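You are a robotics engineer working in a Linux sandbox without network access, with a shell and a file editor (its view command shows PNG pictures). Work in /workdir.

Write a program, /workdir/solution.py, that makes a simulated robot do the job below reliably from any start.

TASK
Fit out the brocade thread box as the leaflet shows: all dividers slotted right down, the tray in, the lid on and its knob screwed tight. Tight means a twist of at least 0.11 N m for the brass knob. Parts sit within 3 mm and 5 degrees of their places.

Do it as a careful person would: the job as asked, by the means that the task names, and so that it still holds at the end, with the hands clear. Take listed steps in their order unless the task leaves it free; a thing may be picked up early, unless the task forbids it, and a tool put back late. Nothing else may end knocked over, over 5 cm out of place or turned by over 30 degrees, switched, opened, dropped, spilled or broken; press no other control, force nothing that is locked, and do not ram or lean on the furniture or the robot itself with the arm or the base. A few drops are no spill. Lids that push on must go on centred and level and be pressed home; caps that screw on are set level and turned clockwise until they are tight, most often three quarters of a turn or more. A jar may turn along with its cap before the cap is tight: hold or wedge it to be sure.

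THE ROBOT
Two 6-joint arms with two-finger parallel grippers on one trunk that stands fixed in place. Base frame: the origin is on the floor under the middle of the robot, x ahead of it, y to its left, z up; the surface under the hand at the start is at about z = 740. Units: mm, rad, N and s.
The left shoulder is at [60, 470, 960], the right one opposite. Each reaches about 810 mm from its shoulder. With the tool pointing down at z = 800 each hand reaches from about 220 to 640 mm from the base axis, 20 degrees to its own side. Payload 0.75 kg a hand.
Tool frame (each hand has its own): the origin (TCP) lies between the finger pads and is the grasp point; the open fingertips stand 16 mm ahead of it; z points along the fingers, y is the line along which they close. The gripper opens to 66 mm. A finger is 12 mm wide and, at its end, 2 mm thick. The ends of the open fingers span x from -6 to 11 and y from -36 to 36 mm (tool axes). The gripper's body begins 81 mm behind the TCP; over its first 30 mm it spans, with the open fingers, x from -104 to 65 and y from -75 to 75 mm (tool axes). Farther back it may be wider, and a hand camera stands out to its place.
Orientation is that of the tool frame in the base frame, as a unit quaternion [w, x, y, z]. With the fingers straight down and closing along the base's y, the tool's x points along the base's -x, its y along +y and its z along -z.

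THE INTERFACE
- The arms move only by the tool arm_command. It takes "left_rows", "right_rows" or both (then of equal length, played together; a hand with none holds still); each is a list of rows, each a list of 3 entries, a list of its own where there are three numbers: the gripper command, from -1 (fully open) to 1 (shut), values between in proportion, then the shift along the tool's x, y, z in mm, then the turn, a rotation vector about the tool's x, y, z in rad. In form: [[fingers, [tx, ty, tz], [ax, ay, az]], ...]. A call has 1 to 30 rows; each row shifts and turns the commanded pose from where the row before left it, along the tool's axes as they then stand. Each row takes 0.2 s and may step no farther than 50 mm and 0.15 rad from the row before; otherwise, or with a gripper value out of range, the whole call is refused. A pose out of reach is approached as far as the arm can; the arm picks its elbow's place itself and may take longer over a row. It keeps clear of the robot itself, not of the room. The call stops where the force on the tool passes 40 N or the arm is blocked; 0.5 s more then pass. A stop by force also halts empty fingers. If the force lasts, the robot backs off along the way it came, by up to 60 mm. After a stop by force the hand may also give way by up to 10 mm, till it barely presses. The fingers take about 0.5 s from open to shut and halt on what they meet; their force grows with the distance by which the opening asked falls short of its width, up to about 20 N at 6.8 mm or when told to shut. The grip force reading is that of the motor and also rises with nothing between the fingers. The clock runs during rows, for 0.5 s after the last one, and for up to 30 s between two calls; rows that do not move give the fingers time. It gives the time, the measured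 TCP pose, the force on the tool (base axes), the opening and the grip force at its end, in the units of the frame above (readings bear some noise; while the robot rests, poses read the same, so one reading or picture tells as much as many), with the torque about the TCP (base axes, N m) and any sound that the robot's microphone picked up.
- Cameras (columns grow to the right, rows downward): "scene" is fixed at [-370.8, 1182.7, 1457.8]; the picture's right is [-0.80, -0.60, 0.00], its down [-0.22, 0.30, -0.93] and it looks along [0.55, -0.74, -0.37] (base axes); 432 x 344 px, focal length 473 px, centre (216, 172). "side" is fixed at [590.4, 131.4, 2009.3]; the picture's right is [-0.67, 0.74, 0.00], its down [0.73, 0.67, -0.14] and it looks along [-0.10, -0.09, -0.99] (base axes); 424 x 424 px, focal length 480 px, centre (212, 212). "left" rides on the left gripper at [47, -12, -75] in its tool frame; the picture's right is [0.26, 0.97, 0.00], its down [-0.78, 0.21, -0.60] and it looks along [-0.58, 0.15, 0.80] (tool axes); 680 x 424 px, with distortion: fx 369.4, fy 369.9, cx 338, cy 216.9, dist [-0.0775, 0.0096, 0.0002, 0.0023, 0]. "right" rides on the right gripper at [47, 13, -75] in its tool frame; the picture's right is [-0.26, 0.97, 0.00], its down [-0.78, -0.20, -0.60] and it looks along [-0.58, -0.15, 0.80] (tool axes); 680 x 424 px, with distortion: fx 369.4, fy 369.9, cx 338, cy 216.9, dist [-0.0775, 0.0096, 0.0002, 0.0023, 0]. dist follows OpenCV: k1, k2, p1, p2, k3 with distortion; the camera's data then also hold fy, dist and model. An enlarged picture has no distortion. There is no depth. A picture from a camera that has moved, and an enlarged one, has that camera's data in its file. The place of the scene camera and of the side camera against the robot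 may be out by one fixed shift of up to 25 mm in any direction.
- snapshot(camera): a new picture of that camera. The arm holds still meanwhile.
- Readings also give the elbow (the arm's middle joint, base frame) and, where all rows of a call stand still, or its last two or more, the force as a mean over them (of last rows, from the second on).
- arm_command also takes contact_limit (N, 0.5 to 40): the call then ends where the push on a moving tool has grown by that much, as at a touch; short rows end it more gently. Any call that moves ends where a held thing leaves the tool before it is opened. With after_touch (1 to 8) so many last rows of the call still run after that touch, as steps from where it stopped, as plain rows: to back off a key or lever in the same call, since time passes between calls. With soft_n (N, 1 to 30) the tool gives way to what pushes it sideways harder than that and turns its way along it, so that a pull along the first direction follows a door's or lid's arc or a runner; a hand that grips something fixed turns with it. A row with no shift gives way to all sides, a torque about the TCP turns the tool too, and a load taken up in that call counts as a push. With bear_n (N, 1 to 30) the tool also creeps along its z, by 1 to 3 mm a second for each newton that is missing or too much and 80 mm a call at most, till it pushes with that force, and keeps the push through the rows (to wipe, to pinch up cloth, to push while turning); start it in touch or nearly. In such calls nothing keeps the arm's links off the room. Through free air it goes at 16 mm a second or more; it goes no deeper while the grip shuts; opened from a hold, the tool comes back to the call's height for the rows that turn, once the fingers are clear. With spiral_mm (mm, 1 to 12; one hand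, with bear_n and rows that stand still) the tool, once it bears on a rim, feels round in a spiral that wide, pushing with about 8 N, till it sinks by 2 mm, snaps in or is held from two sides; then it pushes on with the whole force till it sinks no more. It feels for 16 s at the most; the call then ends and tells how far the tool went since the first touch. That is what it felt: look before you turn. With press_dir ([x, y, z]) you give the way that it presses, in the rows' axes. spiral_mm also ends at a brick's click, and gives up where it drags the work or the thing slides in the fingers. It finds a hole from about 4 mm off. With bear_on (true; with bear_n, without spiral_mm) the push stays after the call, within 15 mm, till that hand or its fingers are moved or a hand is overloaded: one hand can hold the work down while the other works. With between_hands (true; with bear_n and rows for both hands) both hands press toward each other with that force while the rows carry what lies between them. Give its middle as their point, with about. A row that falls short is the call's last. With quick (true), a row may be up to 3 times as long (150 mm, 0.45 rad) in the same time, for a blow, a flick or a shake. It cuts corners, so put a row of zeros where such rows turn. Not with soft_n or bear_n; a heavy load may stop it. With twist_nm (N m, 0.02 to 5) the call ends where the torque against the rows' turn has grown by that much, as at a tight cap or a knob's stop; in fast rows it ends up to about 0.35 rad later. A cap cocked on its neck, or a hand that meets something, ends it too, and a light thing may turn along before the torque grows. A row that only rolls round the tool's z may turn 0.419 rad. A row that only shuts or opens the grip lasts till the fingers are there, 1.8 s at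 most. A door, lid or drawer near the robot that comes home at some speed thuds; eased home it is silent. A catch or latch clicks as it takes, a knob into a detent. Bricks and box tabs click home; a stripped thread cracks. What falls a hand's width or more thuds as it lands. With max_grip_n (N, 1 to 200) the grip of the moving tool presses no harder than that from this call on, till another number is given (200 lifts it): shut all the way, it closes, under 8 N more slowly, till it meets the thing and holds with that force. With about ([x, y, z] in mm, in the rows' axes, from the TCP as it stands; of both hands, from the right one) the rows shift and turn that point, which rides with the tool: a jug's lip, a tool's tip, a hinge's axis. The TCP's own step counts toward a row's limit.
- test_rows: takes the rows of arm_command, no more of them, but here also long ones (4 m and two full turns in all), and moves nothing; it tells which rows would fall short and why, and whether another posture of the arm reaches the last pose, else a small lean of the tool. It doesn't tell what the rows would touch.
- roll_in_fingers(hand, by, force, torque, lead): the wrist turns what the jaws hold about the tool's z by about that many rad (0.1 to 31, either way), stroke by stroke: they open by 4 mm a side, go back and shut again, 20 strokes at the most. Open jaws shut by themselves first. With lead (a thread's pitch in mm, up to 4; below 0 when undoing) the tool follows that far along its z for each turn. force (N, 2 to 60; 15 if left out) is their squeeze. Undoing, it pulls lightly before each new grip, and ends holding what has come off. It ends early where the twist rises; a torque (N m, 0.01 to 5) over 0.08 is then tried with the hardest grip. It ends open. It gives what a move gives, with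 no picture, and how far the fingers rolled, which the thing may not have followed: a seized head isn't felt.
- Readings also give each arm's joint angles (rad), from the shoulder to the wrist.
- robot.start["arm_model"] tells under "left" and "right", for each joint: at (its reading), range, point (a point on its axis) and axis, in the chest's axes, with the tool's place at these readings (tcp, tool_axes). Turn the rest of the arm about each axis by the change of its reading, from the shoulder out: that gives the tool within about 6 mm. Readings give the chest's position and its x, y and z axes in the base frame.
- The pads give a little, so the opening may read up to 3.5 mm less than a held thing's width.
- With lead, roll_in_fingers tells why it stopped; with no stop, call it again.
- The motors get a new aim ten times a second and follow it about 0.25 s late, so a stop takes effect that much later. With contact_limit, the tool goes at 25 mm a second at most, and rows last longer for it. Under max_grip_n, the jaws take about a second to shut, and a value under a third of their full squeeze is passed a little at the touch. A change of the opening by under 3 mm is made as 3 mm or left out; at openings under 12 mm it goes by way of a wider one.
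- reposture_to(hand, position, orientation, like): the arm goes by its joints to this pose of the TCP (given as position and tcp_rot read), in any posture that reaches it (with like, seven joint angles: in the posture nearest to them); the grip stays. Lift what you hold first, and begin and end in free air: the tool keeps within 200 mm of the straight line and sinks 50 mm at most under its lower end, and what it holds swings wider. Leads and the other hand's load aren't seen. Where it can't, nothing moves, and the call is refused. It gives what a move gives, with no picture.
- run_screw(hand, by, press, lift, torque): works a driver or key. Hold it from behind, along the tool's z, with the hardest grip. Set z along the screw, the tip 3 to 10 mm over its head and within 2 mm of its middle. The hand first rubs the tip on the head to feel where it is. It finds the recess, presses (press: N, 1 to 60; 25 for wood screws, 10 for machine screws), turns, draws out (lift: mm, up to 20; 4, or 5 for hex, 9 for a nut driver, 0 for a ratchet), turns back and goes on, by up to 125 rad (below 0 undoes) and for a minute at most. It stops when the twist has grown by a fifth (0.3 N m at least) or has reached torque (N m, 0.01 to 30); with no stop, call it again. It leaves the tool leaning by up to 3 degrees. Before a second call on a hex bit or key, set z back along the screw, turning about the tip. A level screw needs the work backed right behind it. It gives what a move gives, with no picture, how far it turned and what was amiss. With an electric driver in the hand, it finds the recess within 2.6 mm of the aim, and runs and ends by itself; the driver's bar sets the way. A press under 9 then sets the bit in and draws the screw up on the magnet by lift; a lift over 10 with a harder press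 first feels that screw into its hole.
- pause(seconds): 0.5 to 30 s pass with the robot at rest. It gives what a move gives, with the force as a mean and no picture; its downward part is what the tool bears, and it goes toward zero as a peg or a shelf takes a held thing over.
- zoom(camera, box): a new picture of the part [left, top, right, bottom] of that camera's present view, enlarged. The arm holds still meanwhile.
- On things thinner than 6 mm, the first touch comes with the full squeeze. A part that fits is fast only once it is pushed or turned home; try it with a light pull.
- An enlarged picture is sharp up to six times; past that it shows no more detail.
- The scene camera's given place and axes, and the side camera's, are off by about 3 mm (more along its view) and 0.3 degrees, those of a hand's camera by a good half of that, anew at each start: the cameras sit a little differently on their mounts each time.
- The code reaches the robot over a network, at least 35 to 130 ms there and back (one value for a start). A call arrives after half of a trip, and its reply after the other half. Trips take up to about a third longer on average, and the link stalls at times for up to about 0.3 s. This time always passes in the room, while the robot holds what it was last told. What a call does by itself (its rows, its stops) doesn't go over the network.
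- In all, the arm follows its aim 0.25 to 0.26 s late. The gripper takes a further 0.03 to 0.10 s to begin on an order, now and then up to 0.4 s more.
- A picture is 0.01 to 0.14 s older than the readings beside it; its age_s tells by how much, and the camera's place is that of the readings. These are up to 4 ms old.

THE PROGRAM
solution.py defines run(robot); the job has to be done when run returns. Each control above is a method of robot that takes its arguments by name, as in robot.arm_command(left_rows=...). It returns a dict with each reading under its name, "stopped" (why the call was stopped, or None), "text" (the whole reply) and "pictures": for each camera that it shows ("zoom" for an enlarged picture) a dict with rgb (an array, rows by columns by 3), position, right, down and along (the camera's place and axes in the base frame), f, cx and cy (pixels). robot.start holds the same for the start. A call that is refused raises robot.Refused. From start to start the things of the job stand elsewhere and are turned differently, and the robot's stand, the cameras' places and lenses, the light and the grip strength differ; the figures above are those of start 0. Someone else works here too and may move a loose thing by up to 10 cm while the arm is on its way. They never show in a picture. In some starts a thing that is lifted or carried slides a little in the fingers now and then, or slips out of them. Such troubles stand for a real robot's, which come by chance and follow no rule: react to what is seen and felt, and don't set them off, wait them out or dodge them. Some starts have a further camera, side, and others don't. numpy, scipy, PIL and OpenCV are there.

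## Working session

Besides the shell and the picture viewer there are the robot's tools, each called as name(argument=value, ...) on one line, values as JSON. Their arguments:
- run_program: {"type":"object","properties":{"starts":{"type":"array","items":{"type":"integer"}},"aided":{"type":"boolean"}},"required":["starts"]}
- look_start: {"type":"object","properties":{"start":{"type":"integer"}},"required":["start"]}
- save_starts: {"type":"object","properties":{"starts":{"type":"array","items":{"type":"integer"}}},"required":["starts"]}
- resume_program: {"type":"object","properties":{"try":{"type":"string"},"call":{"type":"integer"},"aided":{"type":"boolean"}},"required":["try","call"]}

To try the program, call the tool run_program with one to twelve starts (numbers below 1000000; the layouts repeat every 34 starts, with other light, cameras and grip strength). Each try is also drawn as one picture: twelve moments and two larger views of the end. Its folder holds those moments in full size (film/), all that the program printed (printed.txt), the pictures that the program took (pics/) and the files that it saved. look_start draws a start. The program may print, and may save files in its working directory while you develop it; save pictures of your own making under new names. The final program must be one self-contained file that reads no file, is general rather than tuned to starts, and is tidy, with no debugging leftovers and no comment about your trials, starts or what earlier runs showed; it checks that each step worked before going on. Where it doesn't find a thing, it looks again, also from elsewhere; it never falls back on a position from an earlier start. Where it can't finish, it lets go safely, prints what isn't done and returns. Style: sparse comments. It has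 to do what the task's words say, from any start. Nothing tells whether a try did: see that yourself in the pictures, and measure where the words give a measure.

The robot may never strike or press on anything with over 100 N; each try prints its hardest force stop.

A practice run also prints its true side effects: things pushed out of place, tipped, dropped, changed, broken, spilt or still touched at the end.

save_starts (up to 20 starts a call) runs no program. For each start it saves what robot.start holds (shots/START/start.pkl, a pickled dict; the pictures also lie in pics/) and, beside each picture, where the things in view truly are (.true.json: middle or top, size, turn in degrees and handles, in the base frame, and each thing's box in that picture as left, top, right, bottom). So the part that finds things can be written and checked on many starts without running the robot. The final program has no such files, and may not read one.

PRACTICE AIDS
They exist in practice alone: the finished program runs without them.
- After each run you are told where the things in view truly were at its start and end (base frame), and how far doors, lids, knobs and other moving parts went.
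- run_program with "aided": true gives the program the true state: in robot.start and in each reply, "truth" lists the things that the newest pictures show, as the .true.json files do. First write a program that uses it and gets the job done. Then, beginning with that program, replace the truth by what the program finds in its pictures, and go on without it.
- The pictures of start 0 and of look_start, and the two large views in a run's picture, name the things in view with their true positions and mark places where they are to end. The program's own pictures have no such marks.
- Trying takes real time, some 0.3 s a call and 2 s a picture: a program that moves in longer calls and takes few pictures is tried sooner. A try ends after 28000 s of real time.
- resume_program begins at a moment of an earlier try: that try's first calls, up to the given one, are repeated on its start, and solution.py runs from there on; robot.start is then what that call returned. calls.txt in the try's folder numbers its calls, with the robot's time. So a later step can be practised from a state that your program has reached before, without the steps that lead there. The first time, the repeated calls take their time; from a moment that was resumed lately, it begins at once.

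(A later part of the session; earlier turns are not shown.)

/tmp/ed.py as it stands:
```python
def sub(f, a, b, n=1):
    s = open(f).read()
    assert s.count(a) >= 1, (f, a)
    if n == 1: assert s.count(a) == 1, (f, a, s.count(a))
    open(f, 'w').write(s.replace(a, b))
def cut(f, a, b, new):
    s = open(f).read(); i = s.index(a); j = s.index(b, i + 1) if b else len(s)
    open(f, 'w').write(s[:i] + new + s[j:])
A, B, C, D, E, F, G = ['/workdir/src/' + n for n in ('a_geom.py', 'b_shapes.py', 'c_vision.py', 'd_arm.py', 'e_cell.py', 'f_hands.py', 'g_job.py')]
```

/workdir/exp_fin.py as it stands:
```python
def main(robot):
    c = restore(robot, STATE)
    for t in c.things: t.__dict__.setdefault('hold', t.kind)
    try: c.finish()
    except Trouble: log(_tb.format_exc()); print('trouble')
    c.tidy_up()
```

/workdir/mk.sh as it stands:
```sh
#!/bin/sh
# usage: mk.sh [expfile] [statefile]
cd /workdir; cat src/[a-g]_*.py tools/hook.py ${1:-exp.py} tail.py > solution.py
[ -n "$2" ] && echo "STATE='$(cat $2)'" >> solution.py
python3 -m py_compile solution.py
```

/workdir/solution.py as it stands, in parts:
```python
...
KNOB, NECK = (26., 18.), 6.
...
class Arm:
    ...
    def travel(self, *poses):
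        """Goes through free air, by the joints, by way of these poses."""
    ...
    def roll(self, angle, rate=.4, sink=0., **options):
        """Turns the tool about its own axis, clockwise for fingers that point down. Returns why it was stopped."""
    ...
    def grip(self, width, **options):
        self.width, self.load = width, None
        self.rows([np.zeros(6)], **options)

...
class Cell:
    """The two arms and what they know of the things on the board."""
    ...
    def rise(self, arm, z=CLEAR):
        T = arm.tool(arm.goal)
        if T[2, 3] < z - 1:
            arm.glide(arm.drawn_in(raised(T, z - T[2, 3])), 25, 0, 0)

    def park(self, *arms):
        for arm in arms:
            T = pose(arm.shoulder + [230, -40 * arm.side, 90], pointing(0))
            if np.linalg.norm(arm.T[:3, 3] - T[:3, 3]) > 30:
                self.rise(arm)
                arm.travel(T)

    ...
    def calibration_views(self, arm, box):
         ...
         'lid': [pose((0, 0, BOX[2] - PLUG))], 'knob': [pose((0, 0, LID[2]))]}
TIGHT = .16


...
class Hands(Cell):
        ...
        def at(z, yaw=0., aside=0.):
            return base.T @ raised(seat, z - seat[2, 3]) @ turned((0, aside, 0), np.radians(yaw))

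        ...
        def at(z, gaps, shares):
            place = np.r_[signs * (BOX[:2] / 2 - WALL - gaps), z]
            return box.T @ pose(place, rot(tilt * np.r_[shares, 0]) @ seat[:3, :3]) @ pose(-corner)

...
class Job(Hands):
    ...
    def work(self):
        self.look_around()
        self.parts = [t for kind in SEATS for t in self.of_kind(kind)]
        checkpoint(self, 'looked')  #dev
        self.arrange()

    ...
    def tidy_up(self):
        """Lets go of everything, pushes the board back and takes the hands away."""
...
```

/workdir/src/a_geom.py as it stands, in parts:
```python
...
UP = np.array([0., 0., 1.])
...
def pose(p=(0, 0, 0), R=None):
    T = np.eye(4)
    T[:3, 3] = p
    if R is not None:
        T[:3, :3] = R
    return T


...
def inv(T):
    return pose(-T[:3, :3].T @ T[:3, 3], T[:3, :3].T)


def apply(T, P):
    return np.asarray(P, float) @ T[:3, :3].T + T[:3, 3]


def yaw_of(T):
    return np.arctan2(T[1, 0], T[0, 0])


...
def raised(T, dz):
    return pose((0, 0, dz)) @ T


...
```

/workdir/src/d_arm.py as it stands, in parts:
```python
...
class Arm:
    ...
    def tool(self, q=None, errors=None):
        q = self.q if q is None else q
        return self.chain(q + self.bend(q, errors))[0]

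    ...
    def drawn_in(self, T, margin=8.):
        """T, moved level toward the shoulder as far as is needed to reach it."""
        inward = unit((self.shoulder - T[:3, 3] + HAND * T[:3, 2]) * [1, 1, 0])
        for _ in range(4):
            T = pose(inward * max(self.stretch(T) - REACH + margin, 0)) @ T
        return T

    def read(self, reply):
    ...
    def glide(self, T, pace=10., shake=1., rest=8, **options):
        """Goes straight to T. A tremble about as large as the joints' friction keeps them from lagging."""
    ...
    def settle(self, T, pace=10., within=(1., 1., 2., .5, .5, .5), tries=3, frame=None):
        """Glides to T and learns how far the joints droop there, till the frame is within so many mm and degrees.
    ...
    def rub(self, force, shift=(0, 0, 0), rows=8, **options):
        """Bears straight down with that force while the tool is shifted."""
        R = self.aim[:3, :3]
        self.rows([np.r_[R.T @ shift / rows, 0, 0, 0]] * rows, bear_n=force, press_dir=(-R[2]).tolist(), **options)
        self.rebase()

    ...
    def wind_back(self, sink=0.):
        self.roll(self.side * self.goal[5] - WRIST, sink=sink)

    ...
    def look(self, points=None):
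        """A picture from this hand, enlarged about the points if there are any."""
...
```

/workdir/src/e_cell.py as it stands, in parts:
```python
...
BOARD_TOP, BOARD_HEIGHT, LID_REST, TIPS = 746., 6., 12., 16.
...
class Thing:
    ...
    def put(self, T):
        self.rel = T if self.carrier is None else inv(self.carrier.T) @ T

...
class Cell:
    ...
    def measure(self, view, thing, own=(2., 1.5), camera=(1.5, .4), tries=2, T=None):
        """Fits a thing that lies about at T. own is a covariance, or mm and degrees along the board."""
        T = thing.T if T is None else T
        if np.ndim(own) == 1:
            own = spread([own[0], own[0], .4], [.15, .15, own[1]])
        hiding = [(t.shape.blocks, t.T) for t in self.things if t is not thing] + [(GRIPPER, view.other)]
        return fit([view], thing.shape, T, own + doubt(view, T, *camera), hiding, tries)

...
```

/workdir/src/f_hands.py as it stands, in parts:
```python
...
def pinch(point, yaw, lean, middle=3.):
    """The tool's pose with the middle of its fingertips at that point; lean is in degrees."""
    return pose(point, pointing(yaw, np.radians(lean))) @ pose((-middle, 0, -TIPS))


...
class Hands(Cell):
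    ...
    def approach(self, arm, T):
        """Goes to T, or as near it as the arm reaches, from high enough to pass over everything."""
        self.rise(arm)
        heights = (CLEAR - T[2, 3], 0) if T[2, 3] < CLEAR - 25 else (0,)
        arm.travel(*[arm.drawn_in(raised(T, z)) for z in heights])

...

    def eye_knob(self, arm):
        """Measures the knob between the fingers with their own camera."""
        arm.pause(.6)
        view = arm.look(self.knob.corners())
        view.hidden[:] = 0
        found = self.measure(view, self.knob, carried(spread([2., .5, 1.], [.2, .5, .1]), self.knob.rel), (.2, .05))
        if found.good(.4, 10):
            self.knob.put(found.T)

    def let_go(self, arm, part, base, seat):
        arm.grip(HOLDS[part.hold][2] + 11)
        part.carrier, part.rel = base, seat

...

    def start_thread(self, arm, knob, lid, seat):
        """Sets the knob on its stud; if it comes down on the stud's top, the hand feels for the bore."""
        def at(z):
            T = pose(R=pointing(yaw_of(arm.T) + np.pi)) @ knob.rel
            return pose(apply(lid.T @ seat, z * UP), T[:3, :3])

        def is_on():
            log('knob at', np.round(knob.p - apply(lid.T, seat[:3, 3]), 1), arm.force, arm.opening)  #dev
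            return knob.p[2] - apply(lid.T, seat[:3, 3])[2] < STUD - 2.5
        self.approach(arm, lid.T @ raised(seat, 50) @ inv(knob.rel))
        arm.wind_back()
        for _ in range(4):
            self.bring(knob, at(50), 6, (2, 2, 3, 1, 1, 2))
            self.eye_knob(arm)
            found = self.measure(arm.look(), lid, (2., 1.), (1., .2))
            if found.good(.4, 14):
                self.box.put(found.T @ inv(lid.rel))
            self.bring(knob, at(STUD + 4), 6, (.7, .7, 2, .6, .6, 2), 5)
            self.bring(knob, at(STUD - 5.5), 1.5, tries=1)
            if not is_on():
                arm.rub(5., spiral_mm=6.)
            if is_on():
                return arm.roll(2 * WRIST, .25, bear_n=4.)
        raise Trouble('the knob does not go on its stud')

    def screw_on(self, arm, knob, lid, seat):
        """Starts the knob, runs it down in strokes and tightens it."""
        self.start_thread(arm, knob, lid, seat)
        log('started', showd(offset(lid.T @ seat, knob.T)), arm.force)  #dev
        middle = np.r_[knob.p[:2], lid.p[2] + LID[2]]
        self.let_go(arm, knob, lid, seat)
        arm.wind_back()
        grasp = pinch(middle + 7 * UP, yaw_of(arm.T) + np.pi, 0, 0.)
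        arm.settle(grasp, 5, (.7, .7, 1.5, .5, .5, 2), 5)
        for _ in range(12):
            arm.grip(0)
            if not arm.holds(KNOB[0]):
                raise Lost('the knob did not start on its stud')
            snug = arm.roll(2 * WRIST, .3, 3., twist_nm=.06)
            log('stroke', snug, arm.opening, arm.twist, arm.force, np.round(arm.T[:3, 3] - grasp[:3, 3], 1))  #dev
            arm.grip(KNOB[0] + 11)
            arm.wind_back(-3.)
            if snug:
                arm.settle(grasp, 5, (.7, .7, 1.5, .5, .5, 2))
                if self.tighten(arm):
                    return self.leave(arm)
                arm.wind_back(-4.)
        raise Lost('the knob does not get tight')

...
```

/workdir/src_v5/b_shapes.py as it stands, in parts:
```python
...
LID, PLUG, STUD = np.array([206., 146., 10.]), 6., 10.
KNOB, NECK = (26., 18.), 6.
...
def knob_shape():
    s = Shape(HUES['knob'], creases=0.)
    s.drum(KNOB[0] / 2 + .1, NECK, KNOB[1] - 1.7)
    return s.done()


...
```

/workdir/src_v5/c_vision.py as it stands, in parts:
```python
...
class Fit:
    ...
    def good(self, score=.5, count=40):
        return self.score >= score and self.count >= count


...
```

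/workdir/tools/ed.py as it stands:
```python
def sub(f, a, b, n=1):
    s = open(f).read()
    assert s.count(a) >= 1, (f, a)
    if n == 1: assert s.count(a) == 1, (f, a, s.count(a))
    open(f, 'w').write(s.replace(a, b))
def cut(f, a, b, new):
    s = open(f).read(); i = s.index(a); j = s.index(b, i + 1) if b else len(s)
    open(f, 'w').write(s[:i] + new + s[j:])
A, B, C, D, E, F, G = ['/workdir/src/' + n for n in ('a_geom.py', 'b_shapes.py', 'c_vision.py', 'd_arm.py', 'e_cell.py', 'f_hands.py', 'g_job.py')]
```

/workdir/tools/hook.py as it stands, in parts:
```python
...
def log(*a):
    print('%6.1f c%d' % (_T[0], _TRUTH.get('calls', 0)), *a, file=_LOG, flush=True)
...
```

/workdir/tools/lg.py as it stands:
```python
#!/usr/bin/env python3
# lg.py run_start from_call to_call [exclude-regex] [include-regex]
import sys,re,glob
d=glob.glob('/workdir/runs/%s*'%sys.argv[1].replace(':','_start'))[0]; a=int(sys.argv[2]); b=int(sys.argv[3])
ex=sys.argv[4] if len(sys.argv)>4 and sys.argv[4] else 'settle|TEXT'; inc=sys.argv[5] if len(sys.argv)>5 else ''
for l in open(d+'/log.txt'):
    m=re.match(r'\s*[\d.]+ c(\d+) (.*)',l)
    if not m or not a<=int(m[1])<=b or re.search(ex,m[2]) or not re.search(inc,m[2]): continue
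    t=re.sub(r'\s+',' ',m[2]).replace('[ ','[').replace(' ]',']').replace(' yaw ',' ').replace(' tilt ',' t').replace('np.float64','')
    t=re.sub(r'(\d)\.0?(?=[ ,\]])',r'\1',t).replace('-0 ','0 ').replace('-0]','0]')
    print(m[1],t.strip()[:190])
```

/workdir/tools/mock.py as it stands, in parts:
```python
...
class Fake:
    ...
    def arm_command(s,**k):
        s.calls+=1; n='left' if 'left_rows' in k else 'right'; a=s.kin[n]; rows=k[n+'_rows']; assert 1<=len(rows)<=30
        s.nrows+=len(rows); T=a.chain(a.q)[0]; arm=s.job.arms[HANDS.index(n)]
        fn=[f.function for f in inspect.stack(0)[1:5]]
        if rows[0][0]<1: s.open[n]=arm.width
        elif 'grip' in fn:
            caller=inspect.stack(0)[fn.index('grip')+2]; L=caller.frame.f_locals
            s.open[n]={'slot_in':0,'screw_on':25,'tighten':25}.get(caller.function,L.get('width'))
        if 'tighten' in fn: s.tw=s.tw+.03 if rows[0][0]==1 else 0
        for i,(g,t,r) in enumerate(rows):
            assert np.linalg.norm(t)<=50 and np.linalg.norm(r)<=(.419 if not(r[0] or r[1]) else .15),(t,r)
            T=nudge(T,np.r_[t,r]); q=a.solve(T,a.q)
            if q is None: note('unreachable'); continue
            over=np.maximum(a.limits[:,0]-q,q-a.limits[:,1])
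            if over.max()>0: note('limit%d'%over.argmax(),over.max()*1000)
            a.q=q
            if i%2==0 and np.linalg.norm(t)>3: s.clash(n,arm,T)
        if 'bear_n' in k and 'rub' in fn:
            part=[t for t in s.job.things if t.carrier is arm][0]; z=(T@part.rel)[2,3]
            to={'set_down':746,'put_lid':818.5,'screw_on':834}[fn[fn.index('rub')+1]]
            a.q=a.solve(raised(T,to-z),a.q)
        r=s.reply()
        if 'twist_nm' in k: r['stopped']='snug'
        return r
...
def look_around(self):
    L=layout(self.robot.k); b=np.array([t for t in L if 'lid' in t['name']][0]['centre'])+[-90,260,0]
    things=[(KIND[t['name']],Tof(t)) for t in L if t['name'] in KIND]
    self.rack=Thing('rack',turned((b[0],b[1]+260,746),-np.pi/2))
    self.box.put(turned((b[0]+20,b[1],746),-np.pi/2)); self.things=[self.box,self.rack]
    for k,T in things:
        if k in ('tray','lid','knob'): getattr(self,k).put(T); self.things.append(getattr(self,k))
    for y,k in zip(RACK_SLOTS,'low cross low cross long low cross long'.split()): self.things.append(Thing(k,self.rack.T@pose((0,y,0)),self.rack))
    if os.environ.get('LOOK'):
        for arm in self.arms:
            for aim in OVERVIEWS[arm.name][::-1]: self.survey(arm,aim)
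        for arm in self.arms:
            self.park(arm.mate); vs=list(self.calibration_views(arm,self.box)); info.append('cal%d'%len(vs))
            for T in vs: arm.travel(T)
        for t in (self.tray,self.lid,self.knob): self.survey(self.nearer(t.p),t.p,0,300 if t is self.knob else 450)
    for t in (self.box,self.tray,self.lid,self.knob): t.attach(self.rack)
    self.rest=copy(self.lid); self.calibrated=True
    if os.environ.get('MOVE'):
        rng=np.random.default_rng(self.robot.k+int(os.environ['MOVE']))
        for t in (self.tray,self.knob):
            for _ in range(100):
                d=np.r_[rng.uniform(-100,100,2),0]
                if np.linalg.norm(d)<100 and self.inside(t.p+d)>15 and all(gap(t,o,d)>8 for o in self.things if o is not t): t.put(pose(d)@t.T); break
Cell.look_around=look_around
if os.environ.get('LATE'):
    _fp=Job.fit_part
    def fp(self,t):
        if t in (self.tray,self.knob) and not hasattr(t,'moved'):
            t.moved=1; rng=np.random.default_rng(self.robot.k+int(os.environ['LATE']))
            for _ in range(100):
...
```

```bash
cd /workdir && python3 - <<'E'
exec(open('/workdir/tools/ed.py').read())
sub(B, "KNOB[0] / 2 + .1", "KNOB[0] / 2 + .3")
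cut(F, "    def start_thread(", "        for _ in range(12):", '''    def over_stud(self, arm):
        """Hovers upright over the lid and measures it with the hand's own camera; gives the tool's pose at the knob's seat."""
        def at_seat():
            return pinch(apply(self.lid.T, LID[2] * UP), yaw_of(arm.T) + np.pi, 0, 0.)
        for height in (70, 110):
            T = raised(at_seat(), height)
            arm.settle(arm.drawn_in(T, 0), 10, (2, 2, 3, 1, 1, 2), 2)
            found = self.measure(arm.look(), self.lid, (2.5, 1.), (1., .2), 4)
            if found.good(.4, 14):
                self.box.put(found.T @ inv(self.lid.rel))
                break
        return at_seat()

    def screw_on(self, arm, knob, lid, seat):
        """Sets the knob on its stud, runs it down in strokes and tightens it."""
        self.approach(arm, lid.T @ raised(seat, 65) @ inv(knob.rel))
        arm.wind_back()
        T = self.over_stud(arm)
        self.eye_knob(arm)
        T = pose(apply(T, (0, 0, TIPS)) - apply(T, knob.rel[:3, 3])) @ T
        arm.settle(raised(T, STUD + 5), 6, (.7, .7, 2, .6, .6, 2), 5)
        arm.glide(raised(T, STUD - 5), 1.5)
        log('knob at', np.round(knob.p - apply(lid.T, seat[:3, 3]), 1), arm.force, arm.opening)  #dev
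        # Should the knob have come down on the stud's top, the spiral finds its bore.
        arm.rub(5., spiral_mm=5.)
        log('knob at', np.round(knob.p - apply(lid.T, seat[:3, 3]), 1), arm.force, arm.opening)  #dev
        self.let_go(arm, knob, lid, seat)
        arm.glide(raised(arm.tool(arm.goal), 25), 5, 0, 0)
        grasp = raised(self.over_stud(arm), NECK + 1)
        arm.settle(raised(grasp, 24), tries=2)
        arm.settle(grasp, 5, (.7, .7, 1.5, .5, .5, 2), 5)
''')
sub(F, "arm.glide(raised(T, STUD - 5), 1.5)", "arm.glide(raised(T, STUD - 5), 1.5)")
sub(F, "    def eye_knob(self, arm):", "    def eye_knob(self, arm):")
E
./mk.sh exp_fin.py runs/033_start104/state0454.b64; sed -n '/def screw_on/,/def set_down/p' src/f_hands.py | tail -32
```

```text
        arm.settle(grasp, 5, (.7, .7, 1.5, .5, .5, 2), 5)
        for _ in range(12):
            arm.grip(0)
            if not arm.holds(KNOB[0]):
                raise Lost('the knob did not start on its stud')
            snug = arm.roll(2 * WRIST, .3, 3., twist_nm=.06)
            log('stroke', snug, arm.opening, arm.twist, arm.force, np.round(arm.T[:3, 3] - grasp[:3, 3], 1))  #dev
            arm.grip(KNOB[0] + 11)
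            arm.wind_back(-3.)
            if snug:
                arm.settle(grasp, 5, (.7, .7, 1.5, .5, .5, 2))
                if self.tighten(arm):
                    return self.leave(arm)
                arm.wind_back(-4.)
        raise Lost('the knob does not get tight')

    def tighten(self, arm):
        """Turns a snug knob in small steps; true if the twist has risen far enough over that of the empty hand."""
        idle = []
        for _ in range(3):
            arm.roll(.1)
            idle.append(arm.twist)
        arm.grip(0)
        twists = []
        while len(twists) < 24 and (len(twists) < 2 or np.mean(twists[-2:]) < np.median(idle) + TIGHT):
            arm.roll(.05, sink=0. if twists else 4.)
            twists.append(arm.twist)
        log('tighten', idle, twists)  #dev
        arm.grip(KNOB[0] + 11)
        return len(twists) < 24

    def set_down(self, arm, part, T):
```

resume_program(try="033_start104", call=454, aided=true)

```text
start 104: the program ran to its end; ended at 1194 s after 104 calls; force stops 0; side effects: none; picture: runs/037_start104/film.png
truly, at the start (base frame, mm): low divider middle [465.0, 350.0, 757.0], turned -90.0 degrees; cross divider middle [505.0, 350.0, 766.0], turned -90.0 degrees; low divider middle [545.0, 350.0, 757.0], turned -90.0 degrees; cross divider middle [585.0, 350.0, 766.0], turned -90.0 degrees; long divider middle [625.0, 350.0, 766.0], turned -90.0 degrees; low divider middle [665.0, 350.0, 757.0], turned -90.0 degrees; cross divider middle [705.0, 350.0, 766.0], turned -90.0 degrees; long divider middle [745.0, 350.0, 766.0], turned -90.0 degrees; lift-out tray middle [519.0, -245.0, 759.0], turned -102.0 degrees; brocade lid middle [695.0, -170.0, 768.0], turned -92.0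 degrees; brass knob middle [416.0, -33.0, 755.0], turned 21.0 degrees; brocade thread box middle [625.0, 90.0, 785.0], turned -90.0 degrees; cartonnage board middle [605.0, 90.0, 749.0], turned -90.0 degrees
truly, at the end (base frame, mm): brocade lid middle [471.0, 24.0, 828.0], turned -115.0 degrees; brass knob middle [471.0, 24.0, 838.0], turned -144.0 degrees
```

```bash
cd /workdir && python3 tools/lg.py 037:104 0 9999 'settle'; cat runs/037_start104/printed.txt
```

```text
454 CHECKPOINT 454 knob
454 ===== knob left cost 0.9 lean 0
458 fit v083 knob 0.92/34/34 [375.6 257.3 746.5] 44.9 t0.1 step [9.5 -3.1 1.4] [-0.1 -0.1 0.1] true [380, 252] 746 66 0
461 fit v084 knob 0.73/28/34 [376.3 256.3 745.7] 44.9 t0 step [-0.4 -0.3 0.5] [0 0 0] true [380, 252] 746 66 0
466 at grasp [-0.9 0.1 -0.8] [-0.1 0 -0.1]
467 shut 25 [0.7 -0.5 -0.2]
468 lift 25 [-0.7 0.5 -1.1] [-0.2 -0.2 -0.1] [0.2 -0.3 -0.9]
470 fit v085 knob 0.46/22/34 [375.6 257.4 766.5] 44.9 t0.2 step [0.2 -0.2 1.2] [0 0 0] true [380, 253] 766 66 0
475 fit v086 lid 0.52/22/35 [407.5 51.4 816.8] 73.9 t0 step [0.2 0 -0.4] [0 0 0.7] true [408, 47] 818 -107 0
477 fit v087 knob 0.46/22/34 [409 48.8 889.4] -173.9 t0.2 step [0 -0.1 -0.1] [0 0 0] true [410, 44] 889 -153 0
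479 knob at [1.3 -1 10.7] [-0.7 -0.3 5.3] 25.0
480 TEXT arm_command the left tool went since the first touch: [0.1, -0.8, -4.3]
480 knob at [1.6 -1.9 6.5] [1.8 -1.6 10.1] 24.2
485 fit v088 lid 0.54/20/35 [409 49.8 817.3] 74.3 t0 step [-1.1 -1.9 0.5] [0 0 0.4] true [410, 45] 818 -106 0
493 stroke None 24.2 0.03 [1.1 -0.9 0.2] [1.4 -0.7 -0.6]
497 stroke None 24.6 0 [-0.4 0.5 -0.1] [1.5 -0.9 0]
501 stroke None 25 0.02 [-4.6 3.8 0] [1.3 -0.6 -0.7]
505 stroke None 24.2 -0.01 [1.1 -0.7 1.6] [1.8 -1.3 -1.3]
509 stroke None 24.6 0.02 [0.2 0.5 2] [1.2 -1.2 -1.6]
513 stroke None 25 0.01 [0.9 -0.9 0.9] [1.9 -1.5 -2.2]
517 STOPPED arm_command stopped in row 14 (left hand): the torque grew by the amount asked; the commanded pose is now the measured one
517 stroke stopped in row 14 (left hand): the torque grew by the amount asked; the commanded pose is now the measured one 24.2 -0.1 [2 -1.2 1.6] [1.4 -0.9 -3.2]
529 tighten [-0.01, -0.01, -0.01] [0.1, 0.17, 0.15]
536 fit v089 box 0.94/49/49 [410.8 48.9 746.8] 73.9 t0.2 step [-0.4 -2 1.4] [-0.1 -0.1 -0.4] true [412, 45] 746 -106 0
536 fit v089 lid 0.60/82/139 [410.3 49.1 818.3] 74 t0.1 step [0.2 0.4 -0.5] [0.1 0 0.1] true [411, 44] 818 -107 0
540 fit v090 box 0.52/35/57 [410.7 51.3 747.1] 74.2 t0.2 step [2.3 0.8 0.3] [0 0 0.3] true [412, 45] 746 -106 0
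540 fit v090 box 0.56/33/57 [410.5 51.3 747.3] 74.3 t0.2 step [2.3 1 0.5] [-0.1 0 0.4] true [412, 45] 746 -106 0
540 fit v090 lid 0.59/50/116 [410.6 48.9 816.3] 73.9 t0.3 step [0.1 0.1 -2.5] [0.3 -0.2 0] true [411, 44] 818 -107 0
540 LID? [-0.4 -1.8] [410.7 48.8 746.8] 73.9 t0 [410.7 48.8 746.8] 73.9 t0.0
540 CHECKPOINT 540 end
543 fit v091 rack 0.81/209/234 [493.8 398.1 742.3] -81.9 t0.3 step [1.2 7.8 -2.9] [-0.3 0.2 -0.7]
550 pinched rack 11.7 [0.4 -0.8 0.2] [0.1 -0.1 0.2] [-0.1 1.9 -1.7]
554 dragged [599.5 362.6 743.2] -89.6 t0.7 aim [601.7 356.1 745.1] -89.6 t0 11.7 [-3.3 2.8 5.4]
```

View /workdir/runs/037_start104/film.png

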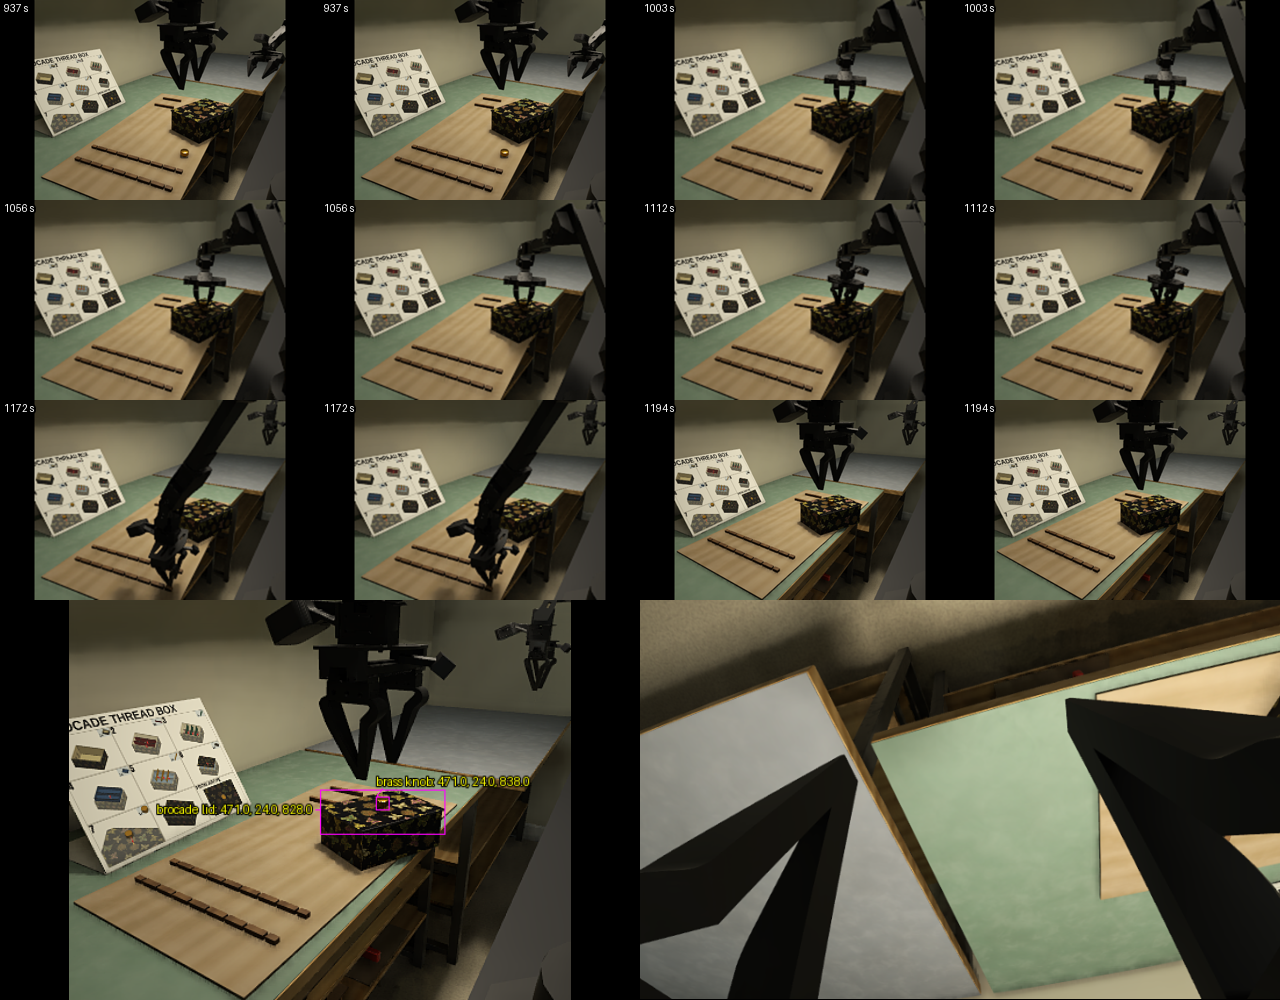

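```bash
cd /workdir && tail -12 tools/mock.py; cat tools/mockall.sh
```

```text
    Job.fit_part=fp
def one(k):
    notes.clear(); info.clear()
    r=Fake(pickle.load(open(f'/workdir/shots/{k}/start.pkl','rb'))); r.k=k
    j=r.job=Job(r); t0=time.time()
    try: j.work()
    except Exception as e:
        info.append('FAIL %r '%e+'<'.join(f.name for f in traceback.extract_tb(e.__traceback__)[::-1][:5]))
        if not isinstance(e,Trouble): traceback.print_exc()
    print(k,' '.join(i for i in info if os.environ.get('ALL') or i[:2] not in ('lo','cr') or int(i[4:].split('/')[0])>12),'| %dc %dp %dr %.0fs'%(r.calls,r.pics,r.nrows,time.time()-t0),flush=True)
    for a,b in notes.items(): print('      ',a,b)
for k in map(int,sys.argv[1:]): one(k)
#!/bin/bash
cd /workdir; export OMP_NUM_THREADS=1; (python3 tools/mock.py $(seq 0 16) > /tmp/a.txt 2>&1 &  python3 tools/mock.py $(seq 17 33) > /tmp/b.txt 2>&1; wait); cat /tmp/a.txt /tmp/b.txt | grep -v '^  ' | grep "${1:-.}" | sed 's/| .*//' | cut -c1-200; cat /tmp/a.txt /tmp/b.txt | grep '^  ' | awk '{k=$1" "$2; n[k]++; if($3>m[k])m[k]=$3} END{for(k in n) print k,n[k],m[k]}' | sort
```

```bash
cd /workdir && python3 - <<'E'
exec(open('/workdir/tools/ed.py').read())
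sub(F, "TIGHT = .16\n", "# Twists in N m: the first is enough if the fingers then slip, the second is aimed at.\nFIRM, TIGHT = .13, .2\n")
cut(F, "        twists = []\n", "    def set_down", '''        twists, tight = [], False
        while len(twists) < 24 and not tight:
            arm.roll(.05, sink=.3 if twists else 4.)
            twists.append(arm.twist - max(np.median(idle), .02))
            tight = sum(t > TIGHT for t in twists) > 1 or sum(t > FIRM for t in twists) > 5
        log('tighten', idle, np.round(twists, 2))  #dev
        arm.grip(KNOB[0] + 11)
        return tight

''')
sub(F, "arm.wind_back(-4.)", "arm.wind_back(-11.)")
M='/workdir/tools/mock.py'
sub(M, "{'slot_in':0,", "{'drop':0,")
sub(M, "self.calibrated=True", "self.places=[self.box.T]")
sub(M, "Cell.look_around=look_around", """Cell.look_around=look_around
def recal(self):
    for arm in self.arms:
        self.park(arm.mate); self.rise(arm); vs=list(islice(self.calibration_views(arm,self.box),6)); info.append('recal%d'%len(vs))
        for T in vs: arm.travel(T)
Cell.calibrate=recal""")
sub(M, "try: j.work()", "try: j.work(); j.tidy_up()")
E
tools/mockall.sh 'FAIL\|recal[0-5]'; ./mk.sh exp.py; tail -12 solution.py
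```

```text
few-box @sight<lid_seated<work 32 66
few-cross @sight<slot_in<work 11 84
few-lid @over_stud<screw_on<work 34 75
hand1-low @drag<move_board<draw_board 13 1
hand3-lid @take 3 2
            if v[0] == 'ref': return objs[v[1]]
            if v[0] == 'tuple': return tuple(dec(v[1]))
            w = View.__new__(View); w.__dict__.update(v[1]); return w
        return v
    for o, d in zip(objs, dump): o.__dict__.update({k: dec(v) for k, v in d.items()})
    for o in objs[:2] + objs[-1:]: o.robot = robot
    return objs[-1]
main = run
def run(robot):
    try: main(Spy(robot))
    except Exception as e:
        log(_tb.format_exc()); print('EXC',repr(e))
```

run_program(starts=[140,141,142,143,144,145,146,147], aided=true)

```text
start 140: the program ran to its end; ended at 1265 s after 606 calls; force stops 0; side effects: none; picture: runs/038_start140/film.png
truly, at the start (base frame, mm): low divider middle [365.0, 250.0, 757.0], turned -90.0 degrees; cross divider middle [405.0, 250.0, 766.0], turned -90.0 degrees; low divider middle [445.0, 250.0, 757.0], turned -90.0 degrees; cross divider middle [485.0, 250.0, 766.0], turned -90.0 degrees; long divider middle [525.0, 250.0, 766.0], turned -90.0 degrees; low divider middle [565.0, 250.0, 757.0], turned -90.0 degrees; cross divider middle [605.0, 250.0, 766.0], turned -90.0 degrees; long divider middle [645.0, 250.0, 766.0], turned -90.0 degrees; lift-out tray middle [415.0, -270.0, 759.0], turned -87.0 degrees; brocade lid middle [595.0, -270.0, 768.0], turned -92.0 degrees; brass knob middle [335.0, -95.0, 755.0], turned -24.0 degrees; brocade thread box middle [525.0, -10.0, 785.0], turned -90.0 degrees; cartonnage board middle [505.0, -10.0, 749.0], turned -90.0 degrees
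truly, at the end (base frame, mm): low divider middle [358.0, 1.0, 804.0], turned -10.0 degrees; cross divider middle [359.0, 2.0, 770.0], turned -10.0 degrees; low divider middle [367.0, 48.0, 804.0], turned -10.0 degrees; cross divider middle [367.0, 48.0, 770.0], turned -10.0 degrees; long divider middle [346.0, 52.0, 770.0], turned -100.0 degrees; low divider middle [375.0, 94.0, 805.0], turned -11.0 degrees; cross divider middle [375.0, 94.0, 770.0], turned -10.0 degrees; long divider middle [389.0, 44.0, 770.0], turned -100.0 degrees; lift-out tray middle [367.0, 48.0, 803.0], turned -100.0 degrees; brocade lid middle [367.0, 49.0, 828.0], turned -100.0 degrees; brass knob middle [367.0, 49.0, 838.0], turned 114.0 degrees
All parts are fitted and the knob is tight.

start 141: the program ran to its end; ended at 1290 s after 637 calls; force stops 0; side effects: none; picture: runs/038_start141/film.png
truly, at the start (base frame, mm): low divider middle [465.0, 300.0, 757.0], turned -90.0 degrees; cross divider middle [505.0, 300.0, 766.0], turned -90.0 degrees; low divider middle [545.0, 300.0, 757.0], turned -90.0 degrees; cross divider middle [585.0, 300.0, 766.0], turned -90.0 degrees; long divider middle [625.0, 300.0, 766.0], turned -90.0 degrees; low divider middle [665.0, 300.0, 757.0], turned -90.0 degrees; cross divider middle [705.0, 300.0, 766.0], turned -90.0 degrees; long divider middle [745.0, 300.0, 766.0], turned -90.0 degrees; lift-out tray middle [515.0, -220.0, 759.0], turned -87.0 degrees; brocade lid middle [695.0, -220.0, 768.0], turned -92.0 degrees; brass knob middle [466.0, -52.0, 755.0], turned -17.0 degrees; brocade thread box middle [625.0, 40.0, 785.0], turned -90.0 degrees; cartonnage board middle [605.0, 40.0, 749.0], turned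 -90.0 degrees
truly, at the end (base frame, mm): low divider middle [449.0, -44.0, 804.0], turned 168.0 degrees; cross divider middle [449.0, -45.0, 770.0], turned -12.0 degrees; low divider middle [458.0, 2.0, 805.0], turned -12.0 degrees; cross divider middle [458.0, 1.0, 770.0], turned -12.0 degrees; long divider middle [437.0, 6.0, 770.0], turned -102.0 degrees; low divider middle [468.0, 48.0, 804.0], turned -11.0 degrees; cross divider middle [468.0, 48.0, 770.0], turned -12.0 degrees; long divider middle [479.0, -3.0, 770.0], turned -102.0 degrees; lift-out tray middle [458.0, 2.0, 803.0], turned -102.0 degrees; brocade lid middle [458.0, 2.0, 828.0], turned -102.0 degrees; brass knob middle [455.0, -14.0, 842.0], turned -176.0 degrees
Stopped: the knob was not found
Not fitted: knob

start 142: the program ran to its end; ended at 1333 s after 668 calls; force stops 0; side effects: none; picture: runs/038_start142/film.png
truly, at the start (base frame, mm): low divider middle [415.0, 300.0, 757.0], turned -90.0 degrees; cross divider middle [455.0, 300.0, 766.0], turned -90.0 degrees; low divider middle [495.0, 300.0, 757.0], turned -90.0 degrees; cross divider middle [535.0, 300.0, 766.0], turned -90.0 degrees; long divider middle [575.0, 300.0, 766.0], turned -90.0 degrees; low divider middle [615.0, 300.0, 757.0], turned -90.0 degrees; cross divider middle [655.0, 300.0, 766.0], turned -90.0 degrees; long divider middle [695.0, 300.0, 766.0], turned -90.0 degrees; lift-out tray middle [457.0, -317.0, 759.0], turned 81.0 degrees; brocade lid middle [645.0, -220.0, 768.0], turned -92.0 degrees; brass knob middle [380.0, 1.0, 755.0], turned 113.0 degrees; brocade thread box middle [575.0, 40.0, 785.0], turned -90.0 degrees; cartonnage board middle [555.0, 40.0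, 749.0], turned -90.0 degrees
truly, at the end (base frame, mm): low divider middle [405.0, -38.0, 805.0], turned 157.0 degrees; cross divider middle [405.0, -38.0, 770.0], turned -23.0 degrees; low divider middle [423.0, 6.0, 804.0], turned -23.0 degrees; cross divider middle [422.0, 5.0, 770.0], turned -23.0 degrees; long divider middle [403.0, 14.0, 770.0], turned -113.0 degrees; low divider middle [441.0, 49.0, 804.0], turned -23.0 degrees; cross divider middle [441.0, 48.0, 770.0], turned -23.0 degrees; long divider middle [443.0, -3.0, 770.0], turned -113.0 degrees; lift-out tray middle [423.0, 5.0, 803.0], turned 67.0 degrees; brocade lid middle [423.0, 7.0, 828.0], turned -113.0 degrees; brass knob middle [421.0, -25.0, 842.0], turned 59.0 degrees
Stopped: the knob was not found
Not fitted: knob

start 143: the program ran to its end; ended at 425 s after 216 calls; force stops 0; side effects: none; picture: runs/038_start143/film.png
truly, at the start (base frame, mm): low divider middle [315.0, 250.0, 757.0], turned -90.0 degrees; cross divider middle [355.0, 250.0, 766.0], turned -90.0 degrees; low divider middle [395.0, 250.0, 757.0], turned -90.0 degrees; cross divider middle [435.0, 250.0, 766.0], turned -90.0 degrees; long divider middle [475.0, 250.0, 766.0], turned -90.0 degrees; low divider middle [515.0, 250.0, 757.0], turned -90.0 degrees; cross divider middle [555.0, 250.0, 766.0], turned -90.0 degrees; long divider middle [595.0, 250.0, 766.0], turned -90.0 degrees; lift-out tray middle [352.0, -357.0, 759.0], turned 72.0 degrees; brocade lid middle [545.0, -270.0, 768.0], turned -92.0 degrees; brass knob middle [275.0, -155.0, 755.0], turned -25.0 degrees; brocade thread box middle [475.0, -10.0, 785.0], turned -90.0 degrees; cartonnage board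 middle [455.0, -10.0, 749.0], turned -90.0 degrees
truly, at the end (base frame, mm): low divider middle [319.0, 251.0, 757.0], turned -90.0 degrees; cross divider middle [359.0, 250.0, 766.0], turned -90.0 degrees; low divider middle [399.0, 250.0, 757.0], turned -90.0 degrees; cross divider middle [439.0, 250.0, 766.0], turned -90.0 degrees; long divider middle [334.0, 8.0, 770.0], turned -115.0 degrees; low divider middle [519.0, 250.0, 757.0], turned -90.0 degrees; cross divider middle [559.0, 249.0, 766.0], turned -90.0 degrees; long divider middle [373.0, -10.0, 770.0], turned -115.0 degrees; lift-out tray middle [352.0, -357.0, 759.0], turned 72.0 degrees; brocade lid middle [546.0, -271.0, 768.0], turned -92.0 degrees; brass knob middle [276.0, -154.0, 755.0], turned -25.0 degrees
Stopped: the long is out of reach
Not fitted: long, cross, cross, cross, tray, low, low, low, lid, knob

start 144: the program ran to its end; ended at 1481 s after 698 calls; force stops 0; side effects: none; picture: runs/038_start144/film.png
truly, at the start (base frame, mm): low divider middle [415.0, 200.0, 757.0], turned -90.0 degrees; cross divider middle [455.0, 200.0, 766.0], turned -90.0 degrees; low divider middle [495.0, 200.0, 757.0], turned -90.0 degrees; cross divider middle [535.0, 200.0, 766.0], turned -90.0 degrees; long divider middle [575.0, 200.0, 766.0], turned -90.0 degrees; low divider middle [615.0, 200.0, 757.0], turned -90.0 degrees; cross divider middle [655.0, 200.0, 766.0], turned -90.0 degrees; long divider middle [695.0, 200.0, 766.0], turned -90.0 degrees; lift-out tray middle [465.0, -320.0, 759.0], turned -87.0 degrees; brocade lid middle [645.0, -320.0, 768.0], turned -92.0 degrees; brass knob middle [371.0, -111.0, 755.0], turned 159.0 degrees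; brocade thread box middle [575.0, -60.0, 785.0], turned -90.0 degrees; cartonnage board middle [555.0, -60.0, 749.0], turned -90.0 degrees
truly, at the end (base frame, mm): low divider middle [406.0, -60.0, 805.0], turned -24.0 degrees; cross divider middle [405.0, -59.0, 770.0], turned -23.0 degrees; low divider middle [424.0, -16.0, 804.0], turned -22.0 degrees; cross divider middle [423.0, -15.0, 770.0], turned -23.0 degrees; long divider middle [404.0, -7.0, 770.0], turned -113.0 degrees; low divider middle [441.0, 27.0, 805.0], turned -22.0 degrees; cross divider middle [441.0, 28.0, 770.0], turned -23.0 degrees; long divider middle [443.0, -23.0, 770.0], turned -113.0 degrees; lift-out tray middle [423.0, -16.0, 803.0], turned -112.0 degrees; brocade lid middle [423.0, -14.0, 828.0], turned -113.0 degrees; brass knob middle [423.0, -14.0, 838.0], turned -39.0 degrees
All parts are fitted and the knob is tight.

start 145: the program ran to its end; ended at 1209 s after 597 calls; force stops 0; side effects: none; picture: runs/038_start145/film.png
truly, at the start (base frame, mm): low divider middle [315.0, 300.0, 757.0], turned -90.0 degrees; cross divider middle [355.0, 300.0, 766.0], turned -90.0 degrees; low divider middle [395.0, 300.0, 757.0], turned -90.0 degrees; cross divider middle [435.0, 300.0, 766.0], turned -90.0 degrees; long divider middle [475.0, 300.0, 766.0], turned -90.0 degrees; low divider middle [515.0, 300.0, 757.0], turned -90.0 degrees; cross divider middle [555.0, 300.0, 766.0], turned -90.0 degrees; long divider middle [595.0, 300.0, 766.0], turned -90.0 degrees; lift-out tray middle [352.0, -239.0, 759.0], turned -106.0 degrees; brocade lid middle [545.0, -220.0, 768.0], turned -92.0 degrees; brass knob middle [322.0, -47.0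, 755.0], turned -151.0 degrees; brocade thread box middle [475.0, 40.0, 785.0], turned -90.0 degrees; cartonnage board middle [455.0, 40.0, 749.0], turned -90.0 degrees; thread box leaflet middle [774.0, 58.0, 873.0], turned -92.0 degrees
truly, at the end (base frame, mm): low divider middle [330.0, -55.0, 804.0], turned 157.0 degrees; cross divider middle [329.0, -56.0, 770.0], turned 158.0 degrees; low divider middle [348.0, -13.0, 805.0], turned -23.0 degrees; cross divider middle [347.0, -13.0, 770.0], turned -22.0 degrees; long divider middle [328.0, -5.0, 770.0], turned -113.0 degrees; low divider middle [367.0, 31.0, 805.0], turned -23.0 degrees; cross divider middle [366.0, 31.0, 770.0], turned -22.0 degrees; long divider middle [367.0, -21.0, 770.0], turned -113.0 degrees; lift-out tray middle [348.0, -12.0, 803.0], turned -113.0 degrees; brocade lid middle [347.0, -13.0, 828.0], turned -113.0 degrees; brass knob middle [347.0, -13.0, 839.0], turned 67.0 degrees
Stopped: row 1 steps farther than a row can; nothing moved
Not fitted: knob

start 146: the program ran to its end; ended at 1244 s after 588 calls; force stops 0; side effects: none; picture: runs/038_start146/film.png
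truly, at the start (base frame, mm): low divider middle [315.0, 250.0, 757.0], turned -90.0 degrees; cross divider middle [355.0, 250.0, 766.0], turned -90.0 degrees; low divider middle [395.0, 250.0, 757.0], turned -90.0 degrees; cross divider middle [435.0, 250.0, 766.0], turned -90.0 degrees; long divider middle [475.0, 250.0, 766.0], turned -90.0 degrees; low divider middle [515.0, 250.0, 757.0], turned -90.0 degrees; cross divider middle [555.0, 250.0, 766.0], turned -90.0 degrees; long divider middle [595.0, 250.0, 766.0], turned -90.0 degrees; lift-out tray middle [336.0, -271.0, 759.0], turned -102.0 degrees; brocade lid middle [545.0, -270.0, 768.0], turned -92.0 degrees; brass knob middle [314.0, -63.0, 755.0], turned 37.0 degrees; brocade thread box middle [475.0, -10.0, 785.0], turned -90.0 degrees; cartonnage board middle [455.0, -10.0, 749.0], turned -90.0 degrees
truly, at the end (base frame, mm): low divider middle [328.0, -40.0, 804.0], turned -26.0 degrees; cross divider middle [328.0, -40.0, 770.0], turned -27.0 degrees; low divider middle [349.0, 2.0, 804.0], turned -26.0 degrees; cross divider middle [349.0, 3.0, 770.0], turned -27.0 degrees; long divider middle [330.0, 12.0, 770.0], turned -116.0 degrees; low divider middle [370.0, 44.0, 805.0], turned -26.0 degrees; cross divider middle [370.0, 45.0, 770.0], turned -27.0 degrees; long divider middle [368.0, -7.0, 770.0], turned -116.0 degrees; lift-out tray middle [349.0, 2.0, 803.0], turned -116.0 degrees; brocade lid middle [350.0, 3.0, 828.0], turned -116.0 degrees; brass knob middle [350.0, 3.0, 838.0], turned -146.0 degrees
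All parts are fitted and the knob is tight.

start 147: the program ran to its end; ended at 1279 s after 612 calls; force stops 0; side effects: none; picture: runs/038_start147/film.png
truly, at the start (base frame, mm): low divider middle [365.0, 300.0, 757.0], turned -90.0 degrees; cross divider middle [405.0, 300.0, 766.0], turned -90.0 degrees; low divider middle [445.0, 300.0, 757.0], turned -90.0 degrees; cross divider middle [485.0, 300.0, 766.0], turned -90.0 degrees; long divider middle [525.0, 300.0, 766.0], turned -90.0 degrees; low divider middle [565.0, 300.0, 757.0], turned -90.0 degrees; cross divider middle [605.0, 300.0, 766.0], turned -90.0 degrees; long divider middle [645.0, 300.0, 766.0], turned -90.0 degrees; lift-out tray middle [407.0, -208.0, 759.0], turned 77.0 degrees; brocade lid middle [595.0, -220.0, 768.0], turned -92.0 degrees; brass knob middle [334.0, -16.0, 755.0], turned -25.0 degrees; brocade thread box middle [525.0, 40.0, 785.0], turned -90.0 degrees; cartonnage board middle [505.0, 40.0, 749.0], turned -90.0 degrees
truly, at the end (base frame, mm): low divider middle [368.0, -10.0, 804.0], turned -24.0 degrees; cross divider middle [370.0, -9.0, 770.0], turned -24.0 degrees; low divider middle [388.0, 33.0, 805.0], turned -24.0 degrees; cross divider middle [389.0, 33.0, 770.0], turned -24.0 degrees; long divider middle [370.0, 42.0, 770.0], turned -114.0 degrees; low divider middle [407.0, 76.0, 805.0], turned -24.0 degrees; cross divider middle [408.0, 76.0, 770.0], turned -24.0 degrees; long divider middle [409.0, 25.0, 770.0], turned -114.0 degrees; lift-out tray middle [388.0, 33.0, 803.0], turned 66.0 degrees; brocade lid middle [390.0, 32.0, 828.0], turned -114.0 degrees; brass knob middle [390.0, 32.0, 839.0], turned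 -133.0 degrees
Stopped: row 1 steps farther than a row can; nothing moved
Not fitted: knob
```

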